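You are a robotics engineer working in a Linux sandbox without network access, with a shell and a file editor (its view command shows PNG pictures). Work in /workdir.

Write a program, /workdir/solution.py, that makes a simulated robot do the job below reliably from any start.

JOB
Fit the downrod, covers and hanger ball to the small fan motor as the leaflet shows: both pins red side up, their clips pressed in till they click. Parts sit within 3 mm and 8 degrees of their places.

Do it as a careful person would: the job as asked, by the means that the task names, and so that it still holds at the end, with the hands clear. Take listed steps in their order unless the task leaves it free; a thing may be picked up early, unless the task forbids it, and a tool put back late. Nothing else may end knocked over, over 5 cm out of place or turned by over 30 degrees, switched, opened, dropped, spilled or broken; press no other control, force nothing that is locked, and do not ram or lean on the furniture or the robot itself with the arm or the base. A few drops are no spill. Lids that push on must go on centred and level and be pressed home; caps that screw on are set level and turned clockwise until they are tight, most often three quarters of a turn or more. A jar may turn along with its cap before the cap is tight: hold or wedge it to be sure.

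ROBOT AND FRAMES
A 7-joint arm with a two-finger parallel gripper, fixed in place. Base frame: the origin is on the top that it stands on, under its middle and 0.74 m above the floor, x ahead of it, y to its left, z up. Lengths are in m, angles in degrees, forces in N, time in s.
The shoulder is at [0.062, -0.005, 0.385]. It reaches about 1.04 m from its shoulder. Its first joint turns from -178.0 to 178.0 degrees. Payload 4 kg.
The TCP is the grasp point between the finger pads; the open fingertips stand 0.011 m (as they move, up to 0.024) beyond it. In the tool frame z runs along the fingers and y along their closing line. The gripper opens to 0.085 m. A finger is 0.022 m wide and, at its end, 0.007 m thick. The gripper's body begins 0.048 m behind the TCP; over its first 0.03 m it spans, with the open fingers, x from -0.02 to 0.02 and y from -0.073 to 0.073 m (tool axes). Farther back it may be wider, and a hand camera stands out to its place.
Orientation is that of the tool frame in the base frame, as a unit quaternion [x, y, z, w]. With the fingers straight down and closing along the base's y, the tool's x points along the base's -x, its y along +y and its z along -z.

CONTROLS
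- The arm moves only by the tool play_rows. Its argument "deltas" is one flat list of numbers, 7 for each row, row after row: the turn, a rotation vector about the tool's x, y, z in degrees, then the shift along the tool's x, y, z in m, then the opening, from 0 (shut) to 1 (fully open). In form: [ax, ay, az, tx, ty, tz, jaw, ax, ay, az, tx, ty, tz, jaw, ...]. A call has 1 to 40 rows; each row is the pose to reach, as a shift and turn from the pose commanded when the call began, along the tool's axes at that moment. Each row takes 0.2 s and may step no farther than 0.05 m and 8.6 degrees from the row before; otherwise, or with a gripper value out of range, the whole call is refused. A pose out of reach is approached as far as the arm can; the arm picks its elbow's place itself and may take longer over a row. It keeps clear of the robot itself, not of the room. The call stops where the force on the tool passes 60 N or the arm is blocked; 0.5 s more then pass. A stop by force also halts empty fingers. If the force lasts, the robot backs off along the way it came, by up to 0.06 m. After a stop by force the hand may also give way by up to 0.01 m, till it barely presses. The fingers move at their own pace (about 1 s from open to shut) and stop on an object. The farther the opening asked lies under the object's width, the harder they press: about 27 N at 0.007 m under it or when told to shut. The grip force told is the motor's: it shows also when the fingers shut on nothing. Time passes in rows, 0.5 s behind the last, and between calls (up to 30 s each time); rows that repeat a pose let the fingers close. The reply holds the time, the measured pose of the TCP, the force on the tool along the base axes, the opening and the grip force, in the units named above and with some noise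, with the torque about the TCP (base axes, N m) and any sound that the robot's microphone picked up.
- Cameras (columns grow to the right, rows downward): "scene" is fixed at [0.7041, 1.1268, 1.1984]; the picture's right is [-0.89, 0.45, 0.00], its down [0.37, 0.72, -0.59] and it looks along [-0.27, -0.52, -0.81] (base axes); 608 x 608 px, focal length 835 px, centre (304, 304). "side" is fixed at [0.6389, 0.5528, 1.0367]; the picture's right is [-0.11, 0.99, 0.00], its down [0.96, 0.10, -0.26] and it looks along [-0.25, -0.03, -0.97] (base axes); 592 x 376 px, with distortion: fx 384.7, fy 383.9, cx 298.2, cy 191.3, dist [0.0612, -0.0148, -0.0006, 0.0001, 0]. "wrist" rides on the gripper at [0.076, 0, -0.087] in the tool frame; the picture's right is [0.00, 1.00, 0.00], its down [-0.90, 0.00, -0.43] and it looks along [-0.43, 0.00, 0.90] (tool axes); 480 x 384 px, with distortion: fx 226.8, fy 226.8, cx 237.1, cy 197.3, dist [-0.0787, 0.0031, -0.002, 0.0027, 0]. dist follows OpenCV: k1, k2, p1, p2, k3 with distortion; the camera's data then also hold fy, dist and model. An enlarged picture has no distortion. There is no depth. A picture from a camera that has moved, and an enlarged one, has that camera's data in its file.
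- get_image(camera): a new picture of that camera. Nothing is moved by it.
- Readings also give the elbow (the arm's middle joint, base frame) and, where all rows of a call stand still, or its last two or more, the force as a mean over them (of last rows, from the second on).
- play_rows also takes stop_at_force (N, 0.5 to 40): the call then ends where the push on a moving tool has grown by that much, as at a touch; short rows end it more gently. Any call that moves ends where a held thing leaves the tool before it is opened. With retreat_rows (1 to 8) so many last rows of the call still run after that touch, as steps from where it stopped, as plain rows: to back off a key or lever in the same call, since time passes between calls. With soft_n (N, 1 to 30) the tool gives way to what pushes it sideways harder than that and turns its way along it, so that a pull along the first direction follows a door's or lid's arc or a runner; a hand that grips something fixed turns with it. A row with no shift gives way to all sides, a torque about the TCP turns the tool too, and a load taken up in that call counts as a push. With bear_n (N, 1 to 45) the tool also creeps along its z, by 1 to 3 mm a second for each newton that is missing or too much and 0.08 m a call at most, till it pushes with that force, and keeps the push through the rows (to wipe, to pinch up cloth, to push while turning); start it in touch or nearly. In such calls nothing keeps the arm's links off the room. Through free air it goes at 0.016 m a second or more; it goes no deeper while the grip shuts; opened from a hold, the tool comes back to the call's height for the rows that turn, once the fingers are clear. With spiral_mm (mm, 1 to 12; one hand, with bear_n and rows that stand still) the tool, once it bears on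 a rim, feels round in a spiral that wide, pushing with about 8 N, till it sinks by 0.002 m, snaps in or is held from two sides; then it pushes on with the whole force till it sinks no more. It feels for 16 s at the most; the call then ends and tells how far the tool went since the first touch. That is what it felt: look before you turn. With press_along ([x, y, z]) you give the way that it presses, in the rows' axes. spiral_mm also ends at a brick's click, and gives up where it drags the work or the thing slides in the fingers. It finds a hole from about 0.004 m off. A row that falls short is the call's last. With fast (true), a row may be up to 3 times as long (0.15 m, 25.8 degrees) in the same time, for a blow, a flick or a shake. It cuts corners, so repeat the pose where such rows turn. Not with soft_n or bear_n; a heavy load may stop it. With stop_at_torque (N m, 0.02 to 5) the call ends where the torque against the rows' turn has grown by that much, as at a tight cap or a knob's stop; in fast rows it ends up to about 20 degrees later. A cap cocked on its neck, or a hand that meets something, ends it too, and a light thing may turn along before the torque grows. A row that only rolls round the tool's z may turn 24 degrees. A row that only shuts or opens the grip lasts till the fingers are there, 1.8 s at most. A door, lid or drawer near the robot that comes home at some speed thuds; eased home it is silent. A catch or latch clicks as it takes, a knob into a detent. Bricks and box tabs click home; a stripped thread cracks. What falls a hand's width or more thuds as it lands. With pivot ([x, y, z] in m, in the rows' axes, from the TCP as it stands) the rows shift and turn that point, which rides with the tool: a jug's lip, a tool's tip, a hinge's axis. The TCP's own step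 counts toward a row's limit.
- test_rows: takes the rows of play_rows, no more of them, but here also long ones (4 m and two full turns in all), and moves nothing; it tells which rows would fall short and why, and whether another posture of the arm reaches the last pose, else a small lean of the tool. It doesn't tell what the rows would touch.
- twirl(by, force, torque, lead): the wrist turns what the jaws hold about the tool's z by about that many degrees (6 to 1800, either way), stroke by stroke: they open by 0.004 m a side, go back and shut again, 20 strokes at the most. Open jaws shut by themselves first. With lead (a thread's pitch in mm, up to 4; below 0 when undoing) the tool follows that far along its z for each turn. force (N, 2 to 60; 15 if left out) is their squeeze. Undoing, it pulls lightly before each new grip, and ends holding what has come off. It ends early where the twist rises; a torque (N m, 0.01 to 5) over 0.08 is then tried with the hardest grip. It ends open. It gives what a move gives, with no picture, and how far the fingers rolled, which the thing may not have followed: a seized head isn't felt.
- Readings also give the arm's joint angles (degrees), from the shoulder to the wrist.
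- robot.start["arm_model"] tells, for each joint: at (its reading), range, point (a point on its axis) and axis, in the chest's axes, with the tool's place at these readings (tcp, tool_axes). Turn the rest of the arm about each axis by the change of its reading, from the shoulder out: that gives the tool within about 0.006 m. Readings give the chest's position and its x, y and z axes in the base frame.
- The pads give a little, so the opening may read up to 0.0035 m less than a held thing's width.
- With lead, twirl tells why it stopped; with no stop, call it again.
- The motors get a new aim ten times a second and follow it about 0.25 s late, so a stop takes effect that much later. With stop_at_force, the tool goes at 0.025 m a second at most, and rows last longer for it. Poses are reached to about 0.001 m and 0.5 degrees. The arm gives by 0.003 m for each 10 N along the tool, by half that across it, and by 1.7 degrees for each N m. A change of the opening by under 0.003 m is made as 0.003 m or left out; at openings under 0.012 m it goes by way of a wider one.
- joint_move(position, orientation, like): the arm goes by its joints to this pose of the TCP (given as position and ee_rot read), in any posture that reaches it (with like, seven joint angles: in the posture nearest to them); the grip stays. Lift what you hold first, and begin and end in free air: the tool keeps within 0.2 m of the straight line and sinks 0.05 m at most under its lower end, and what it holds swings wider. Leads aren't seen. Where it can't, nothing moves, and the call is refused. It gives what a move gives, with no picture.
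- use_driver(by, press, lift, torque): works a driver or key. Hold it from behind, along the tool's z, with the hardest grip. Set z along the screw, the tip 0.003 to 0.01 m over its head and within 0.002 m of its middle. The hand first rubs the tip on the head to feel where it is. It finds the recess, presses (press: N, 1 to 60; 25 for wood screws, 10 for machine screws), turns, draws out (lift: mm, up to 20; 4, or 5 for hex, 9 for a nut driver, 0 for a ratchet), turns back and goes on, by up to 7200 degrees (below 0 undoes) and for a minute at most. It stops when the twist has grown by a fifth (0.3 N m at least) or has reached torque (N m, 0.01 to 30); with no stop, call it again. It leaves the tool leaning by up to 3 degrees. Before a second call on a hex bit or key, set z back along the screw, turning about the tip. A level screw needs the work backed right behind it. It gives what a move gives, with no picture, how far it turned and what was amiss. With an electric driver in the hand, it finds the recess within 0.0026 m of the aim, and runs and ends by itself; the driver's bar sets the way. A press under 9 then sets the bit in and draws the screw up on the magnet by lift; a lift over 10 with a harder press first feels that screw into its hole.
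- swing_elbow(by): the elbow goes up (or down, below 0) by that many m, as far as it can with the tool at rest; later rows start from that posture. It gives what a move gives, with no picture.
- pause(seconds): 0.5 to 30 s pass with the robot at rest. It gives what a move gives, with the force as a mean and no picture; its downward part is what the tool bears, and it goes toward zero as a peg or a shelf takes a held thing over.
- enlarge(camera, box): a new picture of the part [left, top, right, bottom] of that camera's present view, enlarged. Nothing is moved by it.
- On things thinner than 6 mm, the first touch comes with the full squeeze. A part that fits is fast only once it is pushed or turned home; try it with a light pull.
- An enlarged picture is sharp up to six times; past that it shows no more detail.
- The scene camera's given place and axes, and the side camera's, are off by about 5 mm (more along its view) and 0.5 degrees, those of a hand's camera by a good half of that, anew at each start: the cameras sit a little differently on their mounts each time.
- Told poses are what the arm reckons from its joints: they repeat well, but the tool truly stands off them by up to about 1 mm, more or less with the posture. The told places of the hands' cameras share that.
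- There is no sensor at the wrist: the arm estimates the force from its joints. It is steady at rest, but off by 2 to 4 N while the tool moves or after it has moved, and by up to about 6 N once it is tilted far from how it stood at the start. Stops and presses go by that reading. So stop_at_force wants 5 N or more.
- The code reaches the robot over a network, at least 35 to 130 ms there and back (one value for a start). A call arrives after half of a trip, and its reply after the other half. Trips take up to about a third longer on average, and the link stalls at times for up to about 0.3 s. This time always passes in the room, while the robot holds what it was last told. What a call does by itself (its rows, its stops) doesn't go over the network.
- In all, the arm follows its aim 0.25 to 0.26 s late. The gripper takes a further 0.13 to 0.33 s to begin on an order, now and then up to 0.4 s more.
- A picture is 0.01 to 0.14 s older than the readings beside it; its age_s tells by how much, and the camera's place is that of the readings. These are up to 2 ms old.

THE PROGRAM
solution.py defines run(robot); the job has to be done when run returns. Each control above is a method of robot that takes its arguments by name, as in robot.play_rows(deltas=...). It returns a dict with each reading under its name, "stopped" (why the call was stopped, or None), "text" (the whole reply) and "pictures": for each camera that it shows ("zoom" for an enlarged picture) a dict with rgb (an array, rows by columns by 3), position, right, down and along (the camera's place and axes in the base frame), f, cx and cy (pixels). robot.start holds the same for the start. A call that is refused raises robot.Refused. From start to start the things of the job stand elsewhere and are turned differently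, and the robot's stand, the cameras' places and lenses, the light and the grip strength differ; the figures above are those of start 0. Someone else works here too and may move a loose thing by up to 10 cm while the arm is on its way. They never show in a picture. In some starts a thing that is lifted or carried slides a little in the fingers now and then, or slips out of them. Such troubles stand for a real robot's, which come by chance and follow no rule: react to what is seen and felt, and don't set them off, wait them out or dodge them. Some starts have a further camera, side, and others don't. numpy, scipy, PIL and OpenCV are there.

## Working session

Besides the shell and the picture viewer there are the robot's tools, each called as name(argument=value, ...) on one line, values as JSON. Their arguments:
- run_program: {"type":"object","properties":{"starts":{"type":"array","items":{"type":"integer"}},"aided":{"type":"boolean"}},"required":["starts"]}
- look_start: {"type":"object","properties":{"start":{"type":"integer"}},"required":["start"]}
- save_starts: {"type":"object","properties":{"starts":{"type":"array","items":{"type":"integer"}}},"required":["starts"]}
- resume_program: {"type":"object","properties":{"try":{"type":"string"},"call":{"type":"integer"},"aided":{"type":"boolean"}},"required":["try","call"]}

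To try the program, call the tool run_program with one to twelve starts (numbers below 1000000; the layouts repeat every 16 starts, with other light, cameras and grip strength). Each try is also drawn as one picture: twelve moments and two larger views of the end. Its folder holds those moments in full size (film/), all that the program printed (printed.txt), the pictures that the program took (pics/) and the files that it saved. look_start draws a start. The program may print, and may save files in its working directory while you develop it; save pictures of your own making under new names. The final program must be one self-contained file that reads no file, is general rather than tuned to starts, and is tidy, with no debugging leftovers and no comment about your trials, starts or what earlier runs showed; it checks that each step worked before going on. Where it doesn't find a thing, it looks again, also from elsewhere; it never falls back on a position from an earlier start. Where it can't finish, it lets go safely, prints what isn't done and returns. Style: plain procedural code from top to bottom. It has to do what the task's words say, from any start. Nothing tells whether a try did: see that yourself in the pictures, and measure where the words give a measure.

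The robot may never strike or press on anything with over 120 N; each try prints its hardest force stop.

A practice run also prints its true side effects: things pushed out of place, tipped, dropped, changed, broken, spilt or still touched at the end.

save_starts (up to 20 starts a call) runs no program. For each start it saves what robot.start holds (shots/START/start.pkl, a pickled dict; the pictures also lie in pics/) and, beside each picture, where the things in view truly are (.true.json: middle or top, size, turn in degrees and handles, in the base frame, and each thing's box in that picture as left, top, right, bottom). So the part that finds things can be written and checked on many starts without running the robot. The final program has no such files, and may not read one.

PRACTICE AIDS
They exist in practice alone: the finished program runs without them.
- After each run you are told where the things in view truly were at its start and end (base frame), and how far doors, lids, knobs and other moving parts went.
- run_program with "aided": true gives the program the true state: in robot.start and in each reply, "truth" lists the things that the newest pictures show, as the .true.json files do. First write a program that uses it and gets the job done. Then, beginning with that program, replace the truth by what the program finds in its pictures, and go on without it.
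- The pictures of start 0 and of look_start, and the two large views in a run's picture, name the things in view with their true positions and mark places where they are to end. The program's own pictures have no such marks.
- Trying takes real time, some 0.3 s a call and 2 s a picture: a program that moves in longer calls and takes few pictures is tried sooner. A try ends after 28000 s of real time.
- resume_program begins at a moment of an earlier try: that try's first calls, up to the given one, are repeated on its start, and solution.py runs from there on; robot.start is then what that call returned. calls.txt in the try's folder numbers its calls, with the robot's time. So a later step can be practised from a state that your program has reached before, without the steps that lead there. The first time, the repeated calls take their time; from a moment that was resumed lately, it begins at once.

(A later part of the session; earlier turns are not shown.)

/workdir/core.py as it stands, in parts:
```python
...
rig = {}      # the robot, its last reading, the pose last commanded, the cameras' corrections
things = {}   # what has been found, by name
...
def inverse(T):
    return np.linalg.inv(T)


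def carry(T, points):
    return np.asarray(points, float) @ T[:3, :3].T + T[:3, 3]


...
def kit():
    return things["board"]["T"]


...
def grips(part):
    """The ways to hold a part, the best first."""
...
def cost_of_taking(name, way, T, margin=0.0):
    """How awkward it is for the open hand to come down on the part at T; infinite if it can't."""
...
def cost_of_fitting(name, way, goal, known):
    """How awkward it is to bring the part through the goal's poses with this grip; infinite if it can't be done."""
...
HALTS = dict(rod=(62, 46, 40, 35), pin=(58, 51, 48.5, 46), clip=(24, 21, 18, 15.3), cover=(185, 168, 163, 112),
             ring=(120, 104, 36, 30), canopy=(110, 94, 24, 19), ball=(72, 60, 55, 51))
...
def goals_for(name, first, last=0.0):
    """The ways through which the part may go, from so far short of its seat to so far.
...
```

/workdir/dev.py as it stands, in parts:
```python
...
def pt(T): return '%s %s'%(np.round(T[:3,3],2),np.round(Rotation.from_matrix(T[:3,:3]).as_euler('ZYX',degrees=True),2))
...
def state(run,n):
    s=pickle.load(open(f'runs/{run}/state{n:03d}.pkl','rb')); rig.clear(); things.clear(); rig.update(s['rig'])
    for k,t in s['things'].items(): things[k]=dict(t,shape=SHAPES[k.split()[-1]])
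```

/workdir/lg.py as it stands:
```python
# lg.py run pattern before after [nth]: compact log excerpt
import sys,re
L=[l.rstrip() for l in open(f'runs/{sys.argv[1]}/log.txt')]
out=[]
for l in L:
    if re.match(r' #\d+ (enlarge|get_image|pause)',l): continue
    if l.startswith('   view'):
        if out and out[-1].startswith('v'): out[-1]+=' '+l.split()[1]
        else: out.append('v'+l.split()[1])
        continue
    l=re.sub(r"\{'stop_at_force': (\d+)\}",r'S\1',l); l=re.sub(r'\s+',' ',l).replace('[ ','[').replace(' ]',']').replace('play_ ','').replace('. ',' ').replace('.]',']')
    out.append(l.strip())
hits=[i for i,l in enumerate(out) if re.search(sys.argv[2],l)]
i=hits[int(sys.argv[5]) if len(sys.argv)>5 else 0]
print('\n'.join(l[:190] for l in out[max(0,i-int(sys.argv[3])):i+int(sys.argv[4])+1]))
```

```bash
cd /workdir && cat dev.py && python3 lg.py 017_start128 "PLAN cover" 3 70
```

```text
import json,numpy as np,cv2
from PIL import Image
def load(path):
    c=json.load(open(path[:-4]+'.json')); c={k:(np.array(v) if isinstance(v,list) else v) for k,v in c.items()}
    c['rgb']=np.array(Image.open(path).convert('RGB')); return c
def pr(c,P):
    d=np.array(P)-c['position']; z=d@c['along']
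    return np.stack([c['f']*(d@c['right'])/z+c['cx']-.5,c['f']*(d@c['down'])/z+c['cy']-.5],-1)
def rect(c,O,ex,ey,xr,yr,res=0.1,grid=5,shift=(0,0)):
    """rectified picture on a plane, mm grid"""
    xs=np.arange(xr[0],xr[1],res); ys=np.arange(yr[1],yr[0],-res)
    X,Y=np.meshgrid(xs,ys); P=np.array(O)+(X[...,None]*np.array(ex)+Y[...,None]*np.array(ey))/1000
    uv=(pr(c,P)+shift).astype(np.float32); im=cv2.remap(c['rgb'],uv[...,0],uv[...,1],cv2.INTER_CUBIC)
    ov=im.copy()
    for x in range(int(np.ceil(xr[0]/grid))*grid,int(xr[1]),grid):
        u=int(round((x-xr[0])/res)); cv2.line(ov,(u,0),(u,len(ys)),(0,255,255),1); 
    for y in range(int(np.ceil(yr[0]/grid))*grid,int(yr[1]),grid):
        v=int(round((yr[1]-y)/res)); cv2.line(ov,(0,v),(len(xs),v),(0,255,255),1)
    im=cv2.addWeighted(im,.75,ov,.25,0)
    for x in range(int(np.ceil(xr[0]/grid))*grid,int(xr[1]),grid): cv2.putText(im,str(x),(int((x-xr[0])/res)+1,10),0,.35,(255,0,255))
    for y in range(int(np.ceil(yr[0]/grid))*grid,int(yr[1]),grid): cv2.putText(im,str(y),(0,int((yr[1]-y)/res)-1),0,.35,(255,0,255))
    return im
def tile(ims,cols,out):
    h=max(i.shape[0] for i in ims);w=max(i.shape[1] for i in ims)
    W=np.zeros((h*((len(ims)+cols-1)//cols),w*cols,3),np.uint8)
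    for k,i in enumerate(ims): W[(k//cols)*h:(k//cols)*h+i.shape[0],(k%cols)*w:(k%cols)*w+i.shape[1]]=i
    Image.fromarray(W).save(out)
import pickle,core
from core import *
np.set_printoptions(precision=2,suppress=True,linewidth=200)
def lenses(): return dict(wrist=estimate(np.eye(4),[3,3,4,.3,.3,.3]),scene=estimate(np.eye(4),[5,5,10,.5,.5,.5]))
def view(run,n,lens=None):
    d=pickle.load(open(f'runs/{run}/view{n:03d}.pkl','rb')); p=d['picture']; p['rgb']=cv2.imdecode(p['rgb'],1)
    if lens is None:
        lens=lenses()
        for k in lens: lens[k]['T']=d['lens'][k]
    if 'arm' not in rig: set_up(types.SimpleNamespace(start=pickle.load(open('shots/0/start.pkl','rb'))))
    if 'arm' in d: rig['arm']=d['arm']
    rig['joints']=d['joints'] if 'joints' in d else (postures(d['tool'],np.zeros(7)) or [np.zeros(7)])[0]
    rig.update(tool=d['tool'],width=d['width'],mount=d['mount'],lens=lens,drift=d.get('drift',np.eye(4)))
    v=make_view(p,d['camera']); v.update(id=n,things=d['things'],truth=d['truth'],call=d['call'],reading=d['tool']); return v
def draw(v,bodies=(),scale=1,others=(),text='',crop=None):
    im=cv2.resize(v['rgb'],None,fx=scale,fy=scale,interpolation=cv2.INTER_CUBIC if scale>1 else cv2.INTER_AREA)
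    for b in bodies:
        P,T=outline(v,b,[o for o in others if o is not b])
        for u in (project(v,carry(placed(b,v),P))+.5)*scale-.5: im[min(int(round(u[1])),im.shape[0]-1),min(int(round(u[0])),im.shape[1]-1)]=(255,0,255)
    if crop: im=np.ascontiguousarray(im[int(crop[1]*scale):int(crop[3]*scale),int(crop[0]*scale):int(crop[2]*scale)])
    cv2.putText(im,f"{v.get('id','')} {text}",(2,12),0,.45,(0,255,255)); return im
def pt(T): return '%s %s'%(np.round(T[:3,3],2),np.round(Rotation.from_matrix(T[:3,:3]).as_euler('ZYX',degrees=True),2))
from scipy.spatial import cKDTree
from scipy.optimize import least_squares
def refine(pairs,unknowns,par,rebuild,reaches=(6,4,3,2),others=(),psig=2.0):
    """joint fit of poses and shape parameters; rebuild(par) resets the bodies' shapes"""
    keys=list(par); p00=np.array([par[k] for k in keys],float)
    for reach in reaches:
        rebuild(par); obs=[]; pairs=[(v,b) for v,b in pairs if len(outline(v,b,[o for o in others if o is not b])[0])>3]
        for v,b in pairs:
            P,T=outline(v,b,[o for o in others if o is not b]); px,n=pixels_and_normals(v,b,P,T); o,c=nearest_edges(v,px,n,reach)
            obs.append((P,T,px+o[:,None]*n,n,np.sqrt(c)))
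        T0=[u['T'].copy() for u in unknowns]; last=[None]
        def res(x):
            if last[0] is None or np.any(last[0]!=x[:len(keys)]):
                par.update(zip(keys,x)); rebuild(par); last[0]=x[:len(keys)].copy()
            out=[(x[:len(keys)]-p00)/psig]
            for i,u in enumerate(unknowns):
                d=x[len(keys)+6*i:][:6]; u['T']=T0[i]@shift(d[:3])@turn(d[3:]); E=inverse(u['prior'])@u['T']; out.append(np.r_[E[:3,3],turn_vector(E)]/u['spread'])
            for (v,b),(P,T,t,n,c) in zip(pairs,obs):
                Q,U=edges_from(b['shape'],carry(inverse(placed(b,v)),eye_pose(v)[:3,3]))
                j=cKDTree(np.c_[Q,3*U]).query(np.c_[P,3*T])[1]
                Q=Q[j]+U[j]*np.sum((P-Q[j])*U[j],1)[:,None]
                r=np.sum((project(v,carry(placed(b,v),Q))-t)*n,1); s=0.4*reach
                out.append(c*r/np.sqrt(1+(r/s)**2))
            return np.concatenate(out)
        x=np.r_[[par[k] for k in keys],np.zeros(6*len(unknowns))]
        for it in range(3):
            r=res(x); J=np.array([(res(x+0.004*e)-r)/0.004 for e in np.eye(len(x))]).T
            d=np.linalg.lstsq(J,-r,rcond=None)[0]
            x=min((x+a*d for a in (0,.1,.3,.6,1)),key=lambda y:np.sum(res(y)**2))
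        res(x)
    print({k:round(float(v),2) for k,v in par.items()},np.array([support(v,b,others) for v,b in pairs]))

import types,glob
def truth_of(n):
    tr={}
    for f in sorted(glob.glob(f'shots/{n}/pics/*.true.json')):
        for t in json.load(open(f))['things']: tr[(t['name'],tuple(t['centre']))]=t
    return list(tr.values())
def true_things(tr):
    out={}
    rod=[t for t in tr if 'short' in t['name']][0]
    K=shift(rod['centre'][0]*1000,rod['centre'][1]*1000,0)@turn(Z,rod['yaw']-25)@shift(-175,-65,0)
    for n in ('motor','board','holders'): out[n]=estimate(K,[1,1,.4,.05,.05,.3],SHAPES[n])
    k=0
    for t in tr:
        n=t['name'].split()[-1].replace('downrod','rod'); T=shift(np.array(t['centre'])*1000)@turn(Z,t['yaw'])
        if n=='pin':
            k+=1; R=turn(Y,-t['tilt']) if t['tilt']<60 else turn(Y,-5)@turn(X,90)
            out['pin %d'%k]=estimate(T@R@shift(16,0,0),[1]*6,SHAPES['pin'])
        elif n in ('rod','cover','ring','canopy','ball'):
            if t['tilt']>2: T=shift(T[:3,3])@turn(K[:3,0],t['tilt'])
            out[n]=estimate(T@shift(0,0,-SHAPES[n]['bound'][0][2]),[1]*6,SHAPES[n])
    for i,(x,y) in enumerate(CLIP_BLOCKS): out['clip %d'%(i+1)]=estimate(K@shift(x,y-3.5,13.2)@turn(X,1.),[1]*6,SHAPES['clip'])
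    return out
def world(n):
    st=pickle.load(open(f'shots/{n}/start.pkl','rb')); set_up(types.SimpleNamespace(start=st)); things.update(true_things(truth_of(n))); return st
def state(run,n):
    s=pickle.load(open(f'runs/{run}/state{n:03d}.pkl','rb')); rig.clear(); things.clear(); rig.update(s['rig'])
    for k,t in s['things'].items(): things[k]=dict(t,shape=SHAPES[k.split()[-1]])
rod change [0.3 -0.1 -0.1] [0.4 0.1 -0] now [0.5 0.1 90.7] [-0.2 -0.1 0] misfit [-0.3 0.5 0.1]
DONE lower clip [0.1 0.3 0.2] [-20.1 0.3 96.4] [-0.3 0.1 0.1]
==== checkpoint lower clip call 242
PLAN cover cpu 8 ('[-4.6 -8 87.5] [60 -50 180]', 'cost 8', 'direct short 0 roll 0')
>> pick cover
#243 t 350.3 [-20.6 64.3 174.3] [90.5 31.8 -179.1] F [-1.7 -0.9 -0.1] w 55.7
#244 t 354.4 [-20.5 64.6 279.9] [90.5 31.8 -179.1] F [-1.4 -0.3 0.8] w 55.7
#245 joint t 361.7 [178.7 -14.8 280.4] [-30.7 -50.2 -179.5] F [-0.9 -0.5 0.3] w 55.7 [89 40 21 99 170 6 172]
#246 t 363.7 [177.5 -15 140] [-30.3 -50.2 -179.5] F [-1.5 -0.4 1.2] w 55.7
v112 113
OBSERVE ok ['cover'] [] 0.92 [[0.87, 0.82], [0.97, 0.41]] drift [0.2 -0.4 0.6] [0 -0 0]
cover change [-0.6 0 0.5] [0 0 -0] now [186 -19.2 7.9] [0 -0.2 0]
#250 S8 t 368.1 [176.2 -15 110.7] [-30.1 -50.1 -179.7] F [-0.7 -0.4 0.3] w 55.7
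v114 115
OBSERVE ok ['cover'] [] 0.90 [[0.89, 0.91], [0.92, 0.59]] drift [0 -0.5 0.9] [0 -0.1 0]
cover change [0.1 -0.1 0.5] [0 -0 -0.1] now [186 -19.3 8.4] [0 -0.2 -0.1]
#254 S8 t 372.7 [176.8 -14.6 96.8] [-29.8 -50.5 179.9] F [-1.2 -0.3 0.4] w 55.7
#255 t 374.6 [176.7 -14.7 96.8] [-29.8 -50.5 179.9] F [-1 -0.4 0.3] w 36.1
>> lift cover
#256 t 377.6 [176.4 -14.5 142.1] [-29.8 -50.4 179.8] F [-1.3 -0.1 -0.3] w 36.1
v116 117
OBSERVE ok ['cover'] [] 0.94 [[0.92, 0.77], [0.96, 0.67]] drift [-0.1 -0.4 0.9] [0 -0.1 0]
cover change [-0.6 0.6 0.7] [0 0.1 0.2] now [186.3 -18.7 53.3] [0.1 -0.2 -0.1]
>> bring_in cover
#260 t 383.8 [176.7 -14.9 310.9] [-29.8 -50.4 179.8] F [-0.7 0.5 -0.2] w 36.1
REFUSED joint_move it found no way there; nothing moved [72 13 2 128 -37 -13 30]
#261 test_rows would fall short: row 10, 11, 12, 13, 14, 15, 16, 17, 18, 19, 20 (row 10: joint 5, 7 at its end (1 is at the shoulder); short by 0.004 m and 167.0 degrees; another posture of 
REFUSED joint_move it found no way there; nothing moved [72 13 2 128 -37 -13 30]
#262 test_rows would fall short: row 10, 11, 12, 13, 14, 15, 16, 17, 18, 19, 20 (row 10: joint 5, 7 at its end (1 is at the shoulder); short by 0.004 m and 167.0 degrees; another posture of 
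REFUSED joint_move it found no way there; nothing moved [72 13 2 128 -37 -13 30]
#263 test_rows would fall short: row 10, 11, 12, 13, 14, 15, 16, 17, 18, 19, 20 (row 10: joint 5, 7 at its end (1 is at the shoulder); short by 0.004 m and 167.0 degrees; another posture of 
REFUSED joint_move it found no way there; nothing moved [72 13 2 128 -37 -13 30]
#264 test_rows would fall short: row 10, 11, 12, 13, 14, 15, 16, 17, 18, 19, 20 (row 10: joint 5, 7 at its end (1 is at the shoulder); short by 0.004 m and 167.0 degrees; another posture of 
REFUSED joint_move it found no way there; nothing moved [72 13 2 128 -37 -13 30]
#265 test_rows would fall short: row 10, 11, 12, 13, 14, 15, 16, 17, 18, 19, 20 (row 10: joint 5, 7 at its end (1 is at the shoulder); short by 0.004 m and 167.0 degrees; another posture of 
REFUSED joint_move it found no way there; nothing moved [72 13 2 128 -37 -13 30]
#266 test_rows would fall short: row 10, 11, 12, 13, 14, 15, 16, 17, 18, 19, 20 (row 10: joint 5, 7 at its end (1 is at the shoulder); short by 0.004 m and 167.0 degrees; another posture of 
REFUSED joint_move it found no way there; nothing moved [72 13 2 128 -37 -13 30]
#267 test_rows would fall short: row 10, 11, 12, 13, 14, 15, 16, 17, 18, 19, 20 (row 10: joint 5, 7 at its end (1 is at the shoulder); short by 0.004 m and 167.0 degrees; another posture of 
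REFUSED joint_move it found no way there; nothing moved [72 13 2 128 -37 -13 30]
#268 test_rows would fall short: row 10, 11, 12, 13, 14, 15, 16, 17, 18, 19, 20 (row 10: joint 5, 7 at its end (1 is at the shoulder); short by 0.004 m and 167.0 degrees; another posture of 
REFUSED joint_move it found no way there; nothing moved [72 13 2 128 -37 -13 30]
#269 test_rows would fall short: row 10, 11, 12, 13, 14, 15, 16, 17, 18, 19, 20 (row 10: joint 5, 7 at its end (1 is at the shoulder); short by 0.004 m and 167.0 degrees; another posture of 
>> stand_tall
#270 t 393.8 [138.5 -1.1 370.1] [-29.9 -0.2 179.9] F [1.7 -0.6 -0.2] w 36.1
REFUSED joint_move it found no way there; nothing moved [72 13 2 127 142 13 -150]
#271 test_rows would fall short: row 15, 16, 17, 18, 19, 20, 21, 22, 23, 24, 25, 26, 27, 28, 29 (row 15: joint 4 at its end (1 is at the shoulder); short by 0.001 m and 232.0 degrees; anothe
REFUSED joint_move it found no way there; nothing moved [72 13 2 127 142 13 -150]
#272 test_rows would fall short: row 15, 16, 17, 18, 19, 20, 21, 22, 23, 24, 25, 26, 27, 28, 29 (row 15: joint 4 at its end (1 is at the shoulder); short by 0.001 m and 232.0 degrees; anothe
REFUSED joint_move it found no way there; nothing moved [72 13 2 127 142 13 -150]
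#273 test_rows would fall short: row 15, 16, 17, 18, 19, 20, 21, 22, 23, 24, 25, 26, 27, 28, 29 (row 15: joint 4 at its end (1 is at the shoulder); short by 0.001 m and 232.0 degrees; anothe
REFUSED joint_move it found no way there; nothing moved [72 13 2 127 142 13 -150]
#274 test_rows would fall short: row 15, 16, 17, 18, 19, 20, 21, 22, 23, 24, 25, 26, 27, 28, 29 (row 15: joint 4 at its end (1 is at the shoulder); short by 0.001 m and 232.0 degrees; anothe
REFUSED joint_move it found no way there; nothing moved [72 13 2 127 142 13 -150]
#275 test_rows would fall short: row 15, 16, 17, 18, 19, 20, 21, 22, 23, 24, 25, 26, 27, 28, 29 (row 15: joint 4 at its end (1 is at the shoulder); short by 0.001 m and 232.0 degrees; anothe
REFUSED joint_move it found no way there; nothing moved [72 13 2 127 142 13 -150]
#276 test_rows would fall short: row 15, 16, 17, 18, 19, 20, 21, 22, 23, 24, 25, 26, 27, 28, 29 (row 15: joint 4 at its end (1 is at the shoulder); short by 0.001 m and 232.0 degrees; anothe
REFUSED joint_move it found no way there; nothing moved [72 13 2 127 142 13 -150]
#277 test_rows would fall short: row 15, 16, 17, 18, 19, 20, 21, 22, 23, 24, 25, 26, 27, 28, 29 (row 15: joint 4 at its end (1 is at the shoulder); short by 0.001 m and 232.0 degrees; anothe
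REFUSED joint_move it found no way there; nothing moved [72 13 2 127 142 13 -150]
#278 test_rows would fall short: row 15, 16, 17, 18, 19, 20, 21, 22, 23, 24, 25, 26, 27, 28, 29 (row 15: joint 4 at its end (1 is at the shoulder); short by 0.001 m and 232.0 degrees; anothe
>> stand_tall
TROUBLE the arm found no clear way
>> recover cover
>> put_aside cover
>> lay_down cover
#279 joint t 416.9 [-327.9 -2.8 220.1] [20.2 -50 180] F [1.4 -1 -0.7] w 35.3 [-10 36 1 132 128 -58 -12]
#280 t 418.3 [-328 -2.9 140.9] [20.2 -50.1 179.9] F [-0.2 -0.6 0.4] w 35.3
v118 119
OBSERVE ok ['cover'] [] 0.85 [[0.84, 0.53], [0.87, 0.49]] drift [-0.3 0.3 0.1] [0 -0.1 0]
cover change [2.5 -0.7 -0.2] [0 -3.1 -1.3] now [-317.5 1.9 53.3] [50.1 -3 -1.1]
v120 121
LIKELIEST cover of 36 q 0.89 colour 0.93 [0.3 -0 0.3] [0 -0.2 -0.1] cpu 2
SLID? cover False
```

```bash
cd /workdir && cat src/b_shapes.py src/b_shapes2.py
```

```text
# ---------------------------------------------------------------- shapes

def stroke(corners, pitch=1.0):
    """Points with tangents (rows of six) along a line through the corners."""
    corners, rows = np.asarray(corners, float), []
    for a, b in zip(corners, corners[1:]):
        count = max(1, round(np.linalg.norm(b - a) / pitch))
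        rows += [np.r_[a + (b - a) * (k + 0.5) / count, unit(b - a)] for k in range(count)]
    return np.array(rows)


def circle(radius, z, count=48):
    a = np.linspace(0, 2 * np.pi, count, endpoint=False)
    return np.c_[radius * np.cos(a), radius * np.sin(a), np.full(count, z), -np.sin(a), np.cos(a), np.zeros(count)]


def rectangle(x0, x1, y0, y1, z, pitch=1.0):
    return stroke([(x0, y0, z), (x1, y0, z), (x1, y1, z), (x0, y1, z), (x0, y0, z)], pitch)


def moved(T, rows):
    return np.c_[carry(T, rows[:, :3]), rows[:, 3:] @ T[:3, :3].T]


def both_sides(rows):
    return np.vstack([rows, moved(turn(Z, 180), rows)])


def cross_hole(wall, radius, z):
    """The rims of a hole along x through a tube about z."""
    a = np.linspace(0, 2 * np.pi, 25)
    y = radius * np.cos(a)
    return both_sides(stroke(np.c_[np.sqrt(wall ** 2 - y ** 2), y, z + radius * np.sin(a)], 9))


def box_distance(points, middle, half):
    over = np.abs(points - middle) - half
    return np.linalg.norm(np.maximum(over, 0), axis=-1) + np.minimum(over.max(axis=-1), 0)


def turned_shape(profile, rims, flanks, marks=(), pitch=2.0):
    """A part that is round about z.

    profile: its section as (radius, z) corners, anticlockwise; rims: the corners that show as circles;
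    flanks: the sides, by their first corner, that show as silhouettes; marks: further edges."""
    profile = np.asarray(profile, float)
    radius, low, high = profile[:, 0].max(), profile[:, 1].min(), profile[:, 1].max()
    section = np.zeros((int(5 * (high - low)) + 21, int(5 * radius) + 11), np.uint8)
    cv2.fillPoly(section, [np.round(5 * (profile - [0, low - 2])).astype(np.int32)], 1)
    field = (cv2.distanceTransform(1 - section, cv2.DIST_L2, 5) - cv2.distanceTransform(section, cv2.DIST_L2, 5)) / 5

    def distance(points):
        r, z = np.hypot(points[..., 0], points[..., 1]), points[..., 2]
        r_in, z_in = np.minimum(r, radius + 1.8), np.clip(z, low - 1.8, high + 1.8)
        return field[(5 * (z_in - low + 2) + 0.5).astype(int), (5 * r_in + 0.5).astype(int)] + np.hypot(r - r_in, z - z_in)

    flat = np.c_[profile, np.zeros(len(profile))]
    return dict(lines=np.vstack([circle(*profile[k], int(36 + profile[k, 0])) for k in rims] + list(marks)),
                flanks=np.vstack([stroke(flat[k:k + 2], pitch) for k in flanks]), axis=np.eye(4), plain=not marks,
                distance=distance, solid=lambda points: distance(points) < -0.45,
                skin=np.vstack([circle(r, z, 12)[:, :3] for r, z in np.r_[profile, stroke(flat, 15)[:, :2]]]),
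                bound=(np.array([0, 0, (low + high) / 2]), np.hypot(radius, (high - low) / 2)))


def block_shape(blocks, lines=np.zeros((0, 6)), pitch=7.0):
    """A part made of blocks, each (x0, x1, y0, y1, z0, z1), with the edges that show."""
    spans = np.sort(np.asarray(blocks, float).reshape(-1, 3, 2), axis=2)
    skin = []
    for span in spans:
        grid = np.stack(np.meshgrid(*[np.linspace(a, b, int((b - a) / pitch) + 2) for a, b in span]), -1).reshape(-1, 3)
        skin.append(grid[np.any((grid == span[:, 0]) | (grid == span[:, 1]), axis=1)])
    low, high = spans[:, :, 0].min(axis=0), spans[:, :, 1].max(axis=0)

    def solid(points):
        inside, (x, y, z) = np.zeros(points.shape[:-1], bool), np.moveaxis(points, -1, 0)
        for (x0, x1), (y0, y1), (z0, z1) in spans + [0.45, -0.45]:
            inside |= (x > x0) & (x < x1) & (y > y0) & (y < y1) & (z > z0) & (z < z1)
        return inside

    return dict(lines=lines, solid=solid, skin=np.vstack(skin), bound=((low + high) / 2, np.linalg.norm(high - low) / 2),
                distance=lambda points: np.min([box_distance(points, s.mean(axis=1), np.ptp(s, axis=1) / 2) for s in spans], axis=0))


def edges_from(shape, eye):
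    """Points and tangents of a shape's edges and of its silhouette as seen from the eye."""
    rows = [shape["lines"]]
    if "flanks" in shape:
        e = carry(inverse(shape["axis"]), eye)
        r, z, _, dr, dz, _ = shape["flanks"].T
        cosine = (r + dr / dz * (e[2] - z)) / max(np.hypot(e[0], e[1]), 1e-6)
        r, z, dr, dz, cosine = (v[np.abs(cosine) < 0.97] for v in (r, z, dr, dz, cosine))
        for side in (-1, 1):
            a = np.arctan2(e[1], e[0]) + side * np.arccos(cosine)
            points = np.c_[r * np.cos(a), r * np.sin(a), z]
            normals = np.c_[dz * np.cos(a), dz * np.sin(a), -dr]
            rows.append(moved(shape["axis"], np.c_[points, unit(np.cross(normals, e - points))]))
    rows = np.vstack(rows)
    return rows[:, :3], rows[:, 3:]


def fingertip(width):
    """How far the fingertips stand beyond the TCP at this opening."""
    return float(np.sqrt(57.15 ** 2 - (width / 2 - 5.7) ** 2) - 32.4)


def hand_shape(width):
    width = round(2 * width) / 2
    if ("hand", width) not in rig:
        half, tip = width / 2, fingertip(width)
        blocks = [(-20, 20, -42, 42, -85, -48), (-39, 39, -39, 39, -190, -82), (-60, -37, -15, 15, -120, -79),
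                  (62, 98, -14, 14, -116, -80), (39, 62, -8, 8, -128, -100), (39, 77, -46, 46, -180, -135)]
        for s in (-1, 1):
            blocks += [(-11, 11, s * half, s * (half + 6.6), tip - 37.5, tip),
                       (-7, 7, s * (half + 6), s * (half + 13.3), tip - 44, tip - 5.5),
                       (-13, 13, s * (half + 2), s * (half + 31), tip - 56, tip - 43)]
            for k in (0.2, 0.5, 0.8):
                inner, outer, z = np.array([half + 4, half + 33, tip - 54]) * (1 - k) + k * np.array([7, 57 + 0.4 * half, -66])
                blocks += [(-19.5, 19.5, s * inner, s * (inner + 20), z - 9, z + 5), (-11, 11, s * inner, s * outer, z - 9, z + 5)]
        shape = block_shape(blocks, pitch=9.0)
        tips = [stroke([(-x, half + y, tip - z), (x, half + y, tip - z)], 2) for x, y, z in ((11, 6.6, 0), (7, 13.3, 5.5))]
        rig["hand", width] = dict(shape, skin=np.vstack([shape["skin"], both_sides(np.vstack(tips))[:, :3]]))
    return rig["hand", width]


def fingers_shape(width):
    """The edges of the fingers that the wrist camera sees."""
    half, tip, lines = width / 2 + 0.1, fingertip(width), []
    for s in (-1, 1):
        inner, outer = s * (half + 1.6), s * (half + 6.65)
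        lines += [stroke([(x, y, tip - 36.5), (x, y, tip - 4)]) for x, y in ((11, inner), (11, outer), (-11, s * half))]
        lines += [stroke([(x, inner, z), (x, outer, z)], 0.3)[2:-2] for x, z in ((11, tip - 37.45), (10.1, tip - 0.9))]
        lines.append(stroke([(6.8, s * (half + 13.7), tip - 30), (6.8, s * (half + 13.7), tip - 12)]))
        lines.append(stroke([(6.8, s * (half + 8), tip - 5.65), (6.8, s * (half + 10.5), tip - 5.65)], 0.3))
    return dict(hand_shape(width), lines=np.vstack(lines))


def motor_shape():
    return turned_shape(
        [(0, 9), (90, 9), (105, 30), (105, 52), (98, 66), (80, 76), (50, 81), (28, 82), (28, 84), (16, 84),
         (16, 123), (13.7, 123), (11.2, 120), (11.2, 91), (0, 91)], rims=(8, 10, 11, 12), flanks=(9,), pitch=1.2,
        marks=[both_sides(rectangle(16.5, 26.5, -1.5, 1.5, 84.2, 0.5)), cross_hole(16, 3.35, LOWER_HOLE)])


def board_shape():
    lines = np.vstack([rectangle(-360, 360, -190, 130, z, 7) for z in (0, BOARD_TOP)])
    return block_shape([(-360, 360, -190, 130, 0, BOARD_TOP)], lines, pitch=50)


def holders_shape():
    """The rod's holder, the clips' blocks and the two pin rests, in the kit frame."""
    x, y = ROD_HOLDER
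    blocks = [(x - a, x + a, y - b, y + b, BOARD_TOP, 33) for a, b in ((19, 7), (17, 12), (12, 17), (7, 19))]
    blocks += [(x - 12, x + 12, y - 12, y + 12, BOARD_TOP, 24) for x, y in CLIP_BLOCKS]
    for y in (-42, -124):
        blocks += [(159, 171, y - 9, y + 9, BOARD_TOP, 25), (191, 199, y - 4, y + 4, BOARD_TOP, 17)]
    return block_shape(blocks, pitch=20)


def rod_shape():
    line = [stroke([(10.75, y, 24), (10.75, y, 128)], 2.5) for y in (-0.8, 0.8)]
    return turned_shape([(8.4, 0), (10.65, 0), (10.65, ROD_LENGTH - 0.4), (10.4, ROD_LENGTH), (8.4, ROD_LENGTH)],
                        rims=(1, 3, 4), flanks=(1,),
                        marks=[both_sides(np.vstack(line)), cross_hole(10.65, 3.35, 16), cross_hole(10.65, 3.35, 136)])


def cover_shape():
    return turned_shape([(41, 0), (43.2, 0), (41.2, 8), (40.2, 18), (39.2, 35), (37.2, 52), (32.7, 62), (18, 62), (18, 79.5),
                         (13.55, 88), (11.6, 88), (11.6, 62), (14, 58), (30, 58), (35, 35)],
                        rims=(1, 6, 9, 10), flanks=(1, 2, 3, 4, 5, 7, 8))


def ring_shape():
    return turned_shape([(20.5, 0), (29, 0), (29, 10), (20.5, 10), (18.7, 8), (18.7, 2)],
                        rims=(0, 1, 2, 3, 4, 5), flanks=(1,), pitch=1.0)


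def canopy_shape():
    return turned_shape([(19, 0), (27.05, 0), (27.05, 13), (39.5, 20), (51, 30), (56.4, 41), (60.15, 52), (58.7, 52), (53, 41),
                         (47, 31.5), (37, 22.5), (26, 15), (24, 3), (19, 2)], rims=(1, 6, 13), flanks=(1, 2, 3, 4, 5))


def ball_shape():
    return turned_shape([(11.2, 0), (16.7, 0), (21, 8), (23.1, 18.8), (16, 18.8), (16, 50.2), (15, 51.2), (6.9, 51.2),
                         (6.9, 48), (11.2, 48)], rims=(3, 6, 7), flanks=(1, 2, 4), pitch=1.2,
                        marks=[both_sides(rectangle(8.1, 14.3, -1.6, 1.6, 51.4, 0.5)), cross_hole(16, 3.3, BALL_HOLE)])


def pin_shape():
    """Origin where the shank leaves the head; the shank runs along -x and the red face looks along z."""
    shank = turned_shape([(0, -PIN_LENGTH), (1.3, -PIN_LENGTH), (3, -39.4), (3, 0), (0, 0)], rims=(1,), flanks=(1, 2), pitch=0.8)
    axis, a = turn(Y, 90), np.linspace(0, 2 * np.pi, 25)
    hole = stroke(np.c_[1.62 * np.cos(a) - PIN_HOLE, 1.62 * np.sin(a), np.sqrt(9 - (1.62 * np.sin(a)) ** 2)], 9)
    head = block_shape([(0, 11, -6, 6, -7, 7)], pitch=6)
    corners = np.array([(x, y, z) for x in (0.27, 10.7) for y in (-5.75, 5.75) for z in (-6.75, 6.75)])
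    edges = [stroke([corners[i], corners[i + k]], 0.8)[1:-1] for k in (1, 2, 4) for i in range(8) if not i & k]
    lines = [moved(axis, shank["lines"][::3]), hole, moved(turn(X, 180), hole), *edges,
             rectangle(0.78, 10.2, -5.25, 5.25, 7.1, 0.6)]
    return dict(lines=np.vstack(lines), flanks=shank["flanks"], axis=axis, bound=(np.array([-16.0, 0, 0]), 29.0),
                solid=lambda points: head["solid"](points) | shank["solid"](points @ axis[:3, :3]),
                distance=lambda points: np.minimum(head["distance"](points), shank["distance"](points @ axis[:3, :3])),
                skin=np.vstack([head["skin"], carry(axis, shank["skin"][::3])]))


def clip_shape():
    """Origin at the tip of the straight leg; the loop stands along z and bulges along y."""
    course = [(0, 0), (0, 24.3), (-1.2, 27.5), (-3, 30.2), (-3.4, 33.8), (-2.8, 37.5), (0, 39.8), (3.6, 40.6), (6.9, 39.5),
              (9.4, 37), (9.8, 34), (8.8, 29.3), (6.9, 24), (1.8, 14.4), (2.2, 12.8), (4.5, 10), (4.2, 6.5), (7.2, 0)]
    wire = stroke([(0, y, z) for y, z in course], 0.6)
    return dict(block_shape([(-0.7, 0.7, -4, 10.5, 0, 41.3)], wire), wire=True, solid=lambda points: points[..., 0] > np.inf)


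SHAPES = dict(motor=motor_shape(), board=board_shape(), holders=holders_shape(), rod=rod_shape(), cover=cover_shape(),
              ring=ring_shape(), canopy=canopy_shape(), ball=ball_shape(), pin=pin_shape(), clip=clip_shape())
STAND = block_shape([(-85, 140, -140, 240, 0, 115), (-90, -5, 135, 220, 100, 1200)], pitch=500)   # the robot's plate and pole

# Colours, points that have them, and the way that these must face to be seen, if any.
PAINT = dict(
    rod=[("white", circle(5, z, 4)[:, :3], None) for z in (50, 120)], cover=[("white", circle(26, 45, 10)[:, :3], None)],
    ring=[("brass", circle(24, 6, 10)[:, :3], None)], canopy=[("white", circle(44, 26, 10)[:, :3], None)],
    ball=[("black", circle(14, 25, 10)[:, :3], None), ("red", np.array([(x, 0, 51.4) for x in (-12, -10, 10, 12)]), Z)], clip=[],
    pin=[("grey", np.outer(range(-32, -2, 6), X), None), ("other", carry(shift(-20, 0, 0) @ turn(Y, 90), circle(11, 0, 10)[:, :3]), None)] + [
        ("grey" if roll else "red", carry(turn(X, roll), circle(2, 6.5, 4)[:, :3] + 5.5 * X), turn(X, roll)[:3, 2])
        for roll in (0, 90, 180, 270)])
```

```bash
cd /workdir && cat > t/q1.py <<'E'
from dev import *
import time
state('017_start128',336)
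for n,t in things.items(): print(n, pt(inverse(kit())@t['T']), t.get('lost'))
print('arm', carry(inverse(kit()), rig['arm']['points'][1]), rig['arm']['range'], rig['arm']['span'])
name='ring'
goals=goals_for(name,HALTS[name][0],0)
ways=grips('ring'); known={}
for w in ways[:48:4]:
    c=[cost_of_fitting(name,w,g,known) for g in goals]
    print(pt(w['T']), np.round(c,0), cost_of_taking(name,w,things[name]['T']@w['T']))
E
python3 -m t.q1
```

```text
motor [0.09 0.16 0.  ] [-0.25 -0.    0.  ] None
board [0. 0. 0.] [ 0.  0. -0.] None
holders [0. 0. 0.] [ 0.  0. -0.] None
lower clip [-20.06   0.33  96.4 ] [-0.28  0.06  0.15] False
upper clip [-205.  -114.4   13.7] [ 0.  0. -0.] None
cover [ 1.83  0.07 81.46] [ 0.29 -0.52 -0.09] False
rod [ 0.6   0.05 90.66] [-0.49 -0.12  0.05] False
ball [276.97  55.29   9.04] [-30.04  -0.33   0.14] None
lower pin [ 16.28   0.1  106.2 ] [-0.01 -0.08  1.08] False
upper pin [  70.11 -190.38   14.94] [ 80.68 -18.9   -0.15] None
canopy [-205.27   62.76    8.16] [-89.98   0.06   0.14] None
ring [-262.27 -100.69    8.63] [-89.98  -0.46  -0.07] None
arm [-490.05  217.08  384.49] [[-175.  175.]
 [  -6.  126.]
 [-175.  175.]
 [   2.  145.]
 [-175.  175.]
 [-117.  117.]
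 [-175.  175.]] 735.2937971613414
[-5.84  0.   23.17] [  0. -44. 180.] [60. 61. 28. 28. 28. 27. 27. inf inf inf inf inf inf inf 40. 27. 27. 28. 28. 27. inf 20.  8. 13.] inf
[-2.92 -5.06 23.17] [ 60. -44. 180.] [28. 27. 27. inf inf inf inf inf inf inf 40. 27. 27. 28. 28. 27. inf 20.  8. 13. 60. 61. 28. 28.] inf
[ 2.92 -5.06 23.17] [120. -44. 180.] [inf inf inf inf inf inf 40. 27. 27. 28. 28. 27. inf 20.  8. 13. 60. 61. 28. 28. 28. 27. 27. inf] inf
[ 5.84 -0.   23.17] [180. -44. 180.] [inf inf 40. 27. 27. 28. 28. 27. inf 20.  8. 13. 60. 61. 28. 28. 28. 27. 27. inf inf inf inf inf] inf
[ 2.92  5.06 23.17] [-120.  -44.  180.] [27. 28. 28. 27. inf 20.  8. 13. 60. 61. 28. 28. 28. 27. 27. inf inf inf inf inf inf inf 40. 27.] inf
[-2.92  5.06 23.17] [-60. -44. 180.] [inf 20.  8. 13. 60. 61. 28. 28. 28. 27. 27. inf inf inf inf inf inf inf 40. 27. 27. 28. 28. 27.] inf
[-8.73  0.   22.15] [  0. -52. 180.] [15. 70. 25. 27. 28. 28. 39. inf inf inf inf inf inf inf inf 30. 28. 28. 26. 24. inf 13. 10. 11.] inf
[-4.37 -7.56 22.15] [ 60. -52. 180.] [28. 28. 39. inf inf inf inf inf inf inf inf 30. 28. 28. 26. 24. inf 13. 10. 11. 15. 70. 25. 27.] inf
[ 4.37 -7.56 22.15] [120. -52. 180.] [inf inf inf inf inf inf inf 30. 28. 28. 26. 24. inf 13. 10. 11. 15. 70. 25. 27. 28. 28. 39. inf] inf
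[ 8.73 -0.   22.15] [180. -52. 180.] [inf inf inf 30. 28. 28. 26. 24. inf 13. 10. 11. 15. 70. 25. 27. 28. 28. 39. inf inf inf inf inf] inf
[ 4.37  7.56 22.15] [-120.  -52.  180.] [28. 28. 26. 24. inf 13. 10. 11. 15. 70. 25. 27. 28. 28. 39. inf inf inf inf inf inf inf inf 30.] inf
[-4.37  7.56 22.15] [-60. -52. 180.] [inf 13. 10. 11. 15. 70. 25. 27. 28. 28. 39. inf inf inf inf inf inf inf inf 30. 28. 28. 26. 24.] inf
```

```bash
cd /workdir && python3 lg.py 017_start128 "SLID\? cover" 0 75; grep -n "#261" runs/017_start128/log.txt; grep -c REFUSED runs/017_start*/log.txt
```

```text
SLID? cover False
#286 S6 t 425.1 [-326 -2.1 104] [20.7 -47.2 178.7] F [0.6 -1.6 2.4] w 34.7
#287 S6 t 426.6 [-327 -2.1 102.1] [20.6 -46.7 178.9] F [0.4 -0.4 -0.1] w 34.7 STOP row 5: the force on the tool changed by
>> let_go cover
#288 t 427.9 [-326.3 -2.9 102.4] [21 -46.8 178.9] F [0.3 -0.5 0.4] w 56.0
#289 t 430.2 [-326.3 -2.7 152.8] [20.9 -46.7 179] F [-0.1 -0.7 -0] w 56.0
#290 joint t 437.3 [-310.3 -14.6 239.1] [-52.6 -10 179.8] F [-0.2 -0.8 1.5] w 56.0 [34 9 -4 136 2 25 -2]
v122 123
LIKELIEST cover of 16 q 0.85 colour 0.98 [-320.8 -1 7.4] [-90 -0.1 0.1] cpu 1
RECOGNISE cover True True [-321.4 -0.7 14] [49.8 0.3 -0] cpu 2
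PLAN cover cpu 7 ('[4.6 -8 87.5] [120 -50 -180]', 'cost 8', 'direct short 0 roll 0')
>> pick cover
#294 joint t 457.1 [-329.5 -5.7 160.4] [30 -49.7 -179.8] F [-0.1 -0.3 0.5] w 56.0 [-28 52 -28 124 -28 41 150]
#295 t 458.1 [-328.9 -5.5 139.6] [29.9 -49.9 -179.7] F [-0.7 0.4 0.6] w 56.0
v124 125
OBSERVE ok ['cover'] [] 0.92 [[0.91, 0.87], [0.93, 0.23]] drift [-0.3 0.4 0.2] [-0 -0 -0]
cover change [0.6 0.7 0.5] [-0 -0.1 0.1] now [-321 -0.1 7.9] [60 -0.1 -0]
#299 S8 t 462.5 [-329.8 -5.3 111.2] [30 -50.4 -179.9] F [0.3 0.4 0.8] w 56.0
v126 127
OBSERVE ok ['cover'] [] 0.91 [[0.9, 0.91], [0.93, 0.29]] drift [-0.5 0.6 0.5] [-0 -0.1 -0]
cover change [-0.3 -0 0.4] [0 -0.1 0] now [-321.2 -0.5 8.2] [60 -0.2 -0]
#303 S8 t 467.0 [-329.7 -4.6 96.2] [29.7 -50.3 179.9] F [0.6 0.2 0.8] w 56.0
#304 t 468.9 [-329.8 -4.8 96.2] [29.6 -50.3 -179.9] F [0.2 0.2 1.2] w 35.6
>> lift cover
#305 t 471.9 [-329.5 -5.1 141] [29.6 -50.3 -179.9] F [0.3 0.6 -0.2] w 35.6
v128 129
OBSERVE ok ['cover'] [] 0.91 [[0.93, 0.77], [0.89, 0.36]] drift [-0.7 0.7 0.6] [0 -0.1 0]
cover change [0 0.2 0.9] [-0 -0.1 0] now [-321 -0.5 53.3] [59.7 -0.3 0]
>> bring_in cover
#309 t 478.7 [-329.8 -4.8 400.3] [29.8 -50.5 179.8] F [-0.2 -0.7 -0.2] w 35.6
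#310 joint t 482.9 [-147.6 -47.3 320.1] [0.5 -31.6 -179] F [-0.9 -0.1 0.3] w 35.6 [38 13 6 119 -47 41 93]
#311 joint t 488.1 [-7.5 4 399.9] [-30 -50.1 179.9] F [-1.9 -0.6 -1.1] w 35.6 [114 9 50 124 -82 1 74]
#312 t 490.0 [-8.2 4.5 352.9] [-30.2 -50.1 179.8] F [-1.2 -0.3 0.5] w 35.6
v130 131
OBSERVE ok ['cover', 'rod'] ['motor'] 0.91 [[0.91, 0.77], [0.91, 0.74]] drift [-0.4 0.3 0.1] [0 -0.1 0]
cover change [0 0.1 -0.1] [0 0 0.1] now [0.6 0.4 266.2] [-0.2 -0 0] misfit [184.4 0.3 0.1]
rod change [0 -0 -0] [0.1 0.1 -0] now [0.6 0.1 90.7] [-0.1 0 -0] misfit [-0.3 0.5 0.1]
#316 S8 t 494.4 [-7.4 4.3 336.2] [-30.1 -50 179.9] F [-0.4 0.1 0.9] w 35.6
v132 133
OBSERVE ok ['cover', 'rod'] ['motor'] 0.92 [[0.9, 0.77], [0.93, 0.75]] drift [-0.6 0.2 0.2] [0 -0.2 0]
cover change [0 -0 -0.1] [-0 -0 -0] now [1 0.2 249.2] [-0.2 -0 0] misfit [167.4 0.7 0.1]
rod change [0 -0 -0] [0 -0.1 -0.1] now [0.6 0 90.7] [-0.1 -0.1 -0.1] misfit [-0.3 0.5 0.2]
#320 S8 t 498.2 [-8.4 3.9 332.6] [-30.2 -50.1 179.8] F [-1.3 -0.2 0.7] w 35.6
v134 135
OBSERVE ok ['cover', 'rod'] ['motor'] 0.92 [[0.91, 0.77], [0.94, 0.74]] drift [-0.7 0.2 0.3] [0 -0.2 0]
cover change [-0 -0.1 0.1] [0 0 -0] now [-0.1 0 244.5] [-0.3 0.1 0] misfit [162.8 0.6 0.2]
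rod change [0 -0 -0] [-0 0 -0] now [0.6 0 90.7] [-0.1 -0.1 -0.1] misfit [-0.3 0.5 0.2]
#324 S8 t 504.8 [-8.4 4.9 281.1] [-29.7 -50 179.9] F [-1.6 0.2 -0.7] w 35.6
>> slide_home cover
#325 {'stop_at_force': 7.0} t 513.4 [-7.8 4.4 222.1] [-29.5 -50 179.8] F [-1.5 0.4 -0.2] w 35.6
#326 {'stop_at_force': 7.0} t 521.3 [-7.3 4.2 169.3] [-29.7 -50 179.9] F [-1.7 -0.8 -0.1] w 35.6
v136 137
OBSERVE ok ['cover', 'rod'] ['motor'] 0.79 [[0.79, 0.52], [0.79, 0.61]] drift [-0.6 0.3 0.3] [0.1 -0.3 0.1]
cover change [0.8 -0.1 -0.3] [0 -0.5 -0.1] now [1.4 0.3 81.5] [0.3 -0.5 0.1] misfit [-0.2 0.8 0.3]
rod change [0 0 -0] [-0.1 -0.1 0.1] now [0.6 0 90.7] [-0.3 -0.2 0] misfit [-0.3 0.5 0.2]
v138 139
LIKELIEST cover of 36 q 0.81 colour 0.86 [-0.2 0.4 -0.9] [0 0.1 0.3] cpu 2
SLID? cover False
>> let_go cover
#332 t 528.5 [-7.2 4.5 168.2] [-29.7 -50 179.9] F [-1.6 -0.6 0.2] w 55.7
#333 t 530.9 [-7.4 4.4 219.2] [-29.6 -50.1 179.9] F [-0.7 0.1 0.4] w 55.7
v140 141
OBSERVE ok ['cover', 'rod'] ['motor'] 0.70 [[0.72, 0.68], [0.68, 0.56]] drift [-0.3 0.4 0] [0.1 -0.4 0.1]
cover change [0.4 -0.2 -0.1] [0 -0 -0.2] now [1.8 0.1 81.5] [0.3 -0.5 -0.1] misfit [-0.2 1.2 0.4]
rod change [0 0 -0.1] [-0.2 0.1 0] now [0.6 0 90.7] [-0.5 -0.1 0] misfit [-0.3 0.5 0.3]
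DONE cover [-0.2 1.2 0.4] [1.8 0.1 81.5] [0.3 -0.5 -0.1]
==== checkpoint cover call 336
PLAN ring cpu 4 None
PLAN ring cpu 6 None
TROUBLE there is no way to take the ring
#337 S15 t 547.2 [-8.1 4.4 278.9] [-29.6 -50.1 179.9] F [-0.7 0.4 0.7] w 55.7
END real 1068
557: #261 test_rows would fall short: row 10, 11, 12, 13, 14, 15, 16, 17, 18, 19, 20 (row 10: joint 5, 7 at its end (1 is at the shoulder); short by 0.004 m and 167.0 degrees; another posture of the arm reaches the last 
runs/017_start128/log.txt:17
runs/017_start129/log.txt:0
runs/017_start130/log.txt:1
runs/017_start131/log.txt:0
runs/017_start132/log.txt:0
runs/017_start133/log.txt:1
runs/017_start134/log.txt:2
runs/017_start135/log.txt:0
runs/017_start136/log.txt:1
runs/017_start137/log.txt:25
runs/017_start140/log.txt:0
runs/017_start143/log.txt:0
```

```bash
cd /workdir && python3 lg.py 017_start132 "checkpoint ball" 0 60; echo; python3 lg.py 017_start133 "checkpoint ball" 0 40
```

```text
==== checkpoint ball call 605
PLAN upper pin cpu 3 None
PLAN upper pin cpu 7 ('[5.5 -19.8 21.2] [90 -45 180]', 'cost 24', 'place [81.3 -155.8 16.5] [-85.1 -6.6 -0]')
>> pick upper pin
#606 t 863.1 [-1 -1.4 297.8] [-30.3 0.3 -179.8] F [-1.6 1.3 0.8] w 22.4
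#607 joint t 867.3 [313 103.8 249.7] [7.5 -44.3 169.8] F [-1.1 1.7 -0.5] w 22.4 [39 47 0 84 6 4 4]
#608 t 869.6 [313.7 104 82.5] [7.6 -44.4 169.7] F [-2.4 0 1] w 22.4
v270 271
OBSERVE ok ['upper pin'] [] 0.91 [[0.9, 0.91], [0.93, 1.0]] drift [0.2 -0.4 -0.1] [0 0 0]
upper pin change [0.6 -1.2 -0] [0.2 -0.4 -1.1] now [331.8 99.5 16] [-89.6 -7.9 -1.2]
#612 S8 t 874.0 [312.6 99 52.7] [8.4 -43.7 168.5] F [1.1 -0.1 0.2] w 22.4
v272 273
OBSERVE ok ['upper pin'] [] 0.87 [[0.81, 0.98], [0.93, 1.0]] drift [0.2 -0.7 -0.1] [0 0 0]
upper pin change [-0.3 -0.2 0] [-0 0.2 0.1] now [331.6 99.8 16] [-89.6 -7.7 -1.1]
#616 S8 t 878.6 [313.6 95.7 37.6] [7.9 -43.4 169.3] F [-0.3 0 -0.5] w 22.4
#617 t 879.9 [313.4 97.1 37.7] [7.9 -43.4 169.3] F [-0.1 0.4 0.4] w 10.9
>> lift upper pin
#618 t 882.9 [314.1 96.2 82.9] [7.9 -43.4 169.3] F [-1.1 0.6 -0.7] w 10.9
v274 275
OBSERVE ok ['upper pin'] [] 0.88 [[0.88, 0.99], [0.88, 0.91]] drift [0.2 -0.9 -0.1] [0 0 0]
upper pin change [0.1 0.6 -0.2] [-0.4 -0 0.8] now [331.3 99.1 60.7] [-90 -7.7 -0.3]
>> lay_down upper pin
#622 t 886.6 [313.7 96.5 159.4] [7.7 -43 169.5] F [-1.3 -0.1 -0.5] w 2.7 STOP row 4: the held thing left the tool; th {'heard': 'thud'}
TROUBLE the upper pin slipped out of the fingers
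>> recover upper pin
#623 t 888.9 [313.7 96.8 209.2] [7.7 -43.1 169.6] F [-2.7 -0.6 -0.8] w 2.7
>> search
#624 joint t 892.6 [218.7 125.8 360.6] [-5.5 -19.9 179.9] F [-0.3 0.8 0.7] w 2.7 [40 37 0 65 0 58 0]
v276 277 278
LIKELIEST upper pin of 112 q 0.80 colour 0.90 [271 151.3 6.8] [-165.8 -6.9 -92.6] cpu 5
RECOGNISE upper pin True True [272.3 150.3 16.5] [-165.1 -6.6 90] cpu 6
PLAN upper pin cpu 0 None
PLAN upper pin cpu 1 None
PLAN upper pin cpu 0 None
PLAN upper pin cpu 1 None
TROUBLE there is no way to take the upper pin
#632 S15 t 917.7 [218.9 125.9 420.3] [-5.5 -20 179.9] F [-1 1.8 0.8] w 2.7
END real 1896

==== checkpoint ball call 424
PLAN upper pin cpu 5 ('[11.5 0 26.2] [0 0 180]', 'cost 6', 'direct short 0 roll 0')
>> pick upper pin
#425 t 659.5 [-0.3 0.6 298.5] [1 -0.4 -179.9] F [-1.2 0.6 -0.5] w 24.1
#426 joint t 662.2 [246 109.3 158.9] [-12.1 -5.5 178.7] F [0 -0.6 -1.2] w 24.1 [34 57 -1 62 2 56 -2]
#427 t 663.6 [246.3 108.9 81.6] [-12.1 -5.5 178.8] F [-0.1 -0.2 0] w 24.1
v184 185
OBSERVE BAD ['upper pin'] [] 0.33 [[0.17, 0.94], [0.43, 0.51]] drift [0 0 0] [0 0 0]
upper pin change [0 -0 -0] [-0 0 0] now [237.1 109.8 9.6] [-12.1 -5.7 -0.9]
TROUBLE the upper pin is not seen where it was
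>> recover upper pin
#431 t 668.2 [245.7 109.1 131.5] [-12.1 -5.5 178.8] F [-0.3 -0.3 -0.8] w 24.1
>> search
#432 joint t 670.3 [169.4 123.9 354.7] [-11.6 -10.2 -180] F [-0.1 -0.1 -1.3] w 24.1 [33 32 0 73 0 65 0]
v186 187 188
LIKELIEST upper pin of 112 q 0.91 colour 0.95 [179.7 -203.7 7.4] [-33.4 10.4 -88.8] cpu 5
RECOGNISE upper pin True True [182.7 -196.8 16.5] [-20.9 -6.6 -90] cpu 6
PLAN upper pin cpu 0 None
PLAN upper pin cpu 1 None
PLAN upper pin cpu 0 None
PLAN upper pin cpu 1 None
TROUBLE there is no way to take the upper pin
#440 S15 t 700.7 [169.7 124.2 414.3] [-11.4 -10.1 180] F [-0.6 -0.4 -0.9] w 24.1
END real 1285
```

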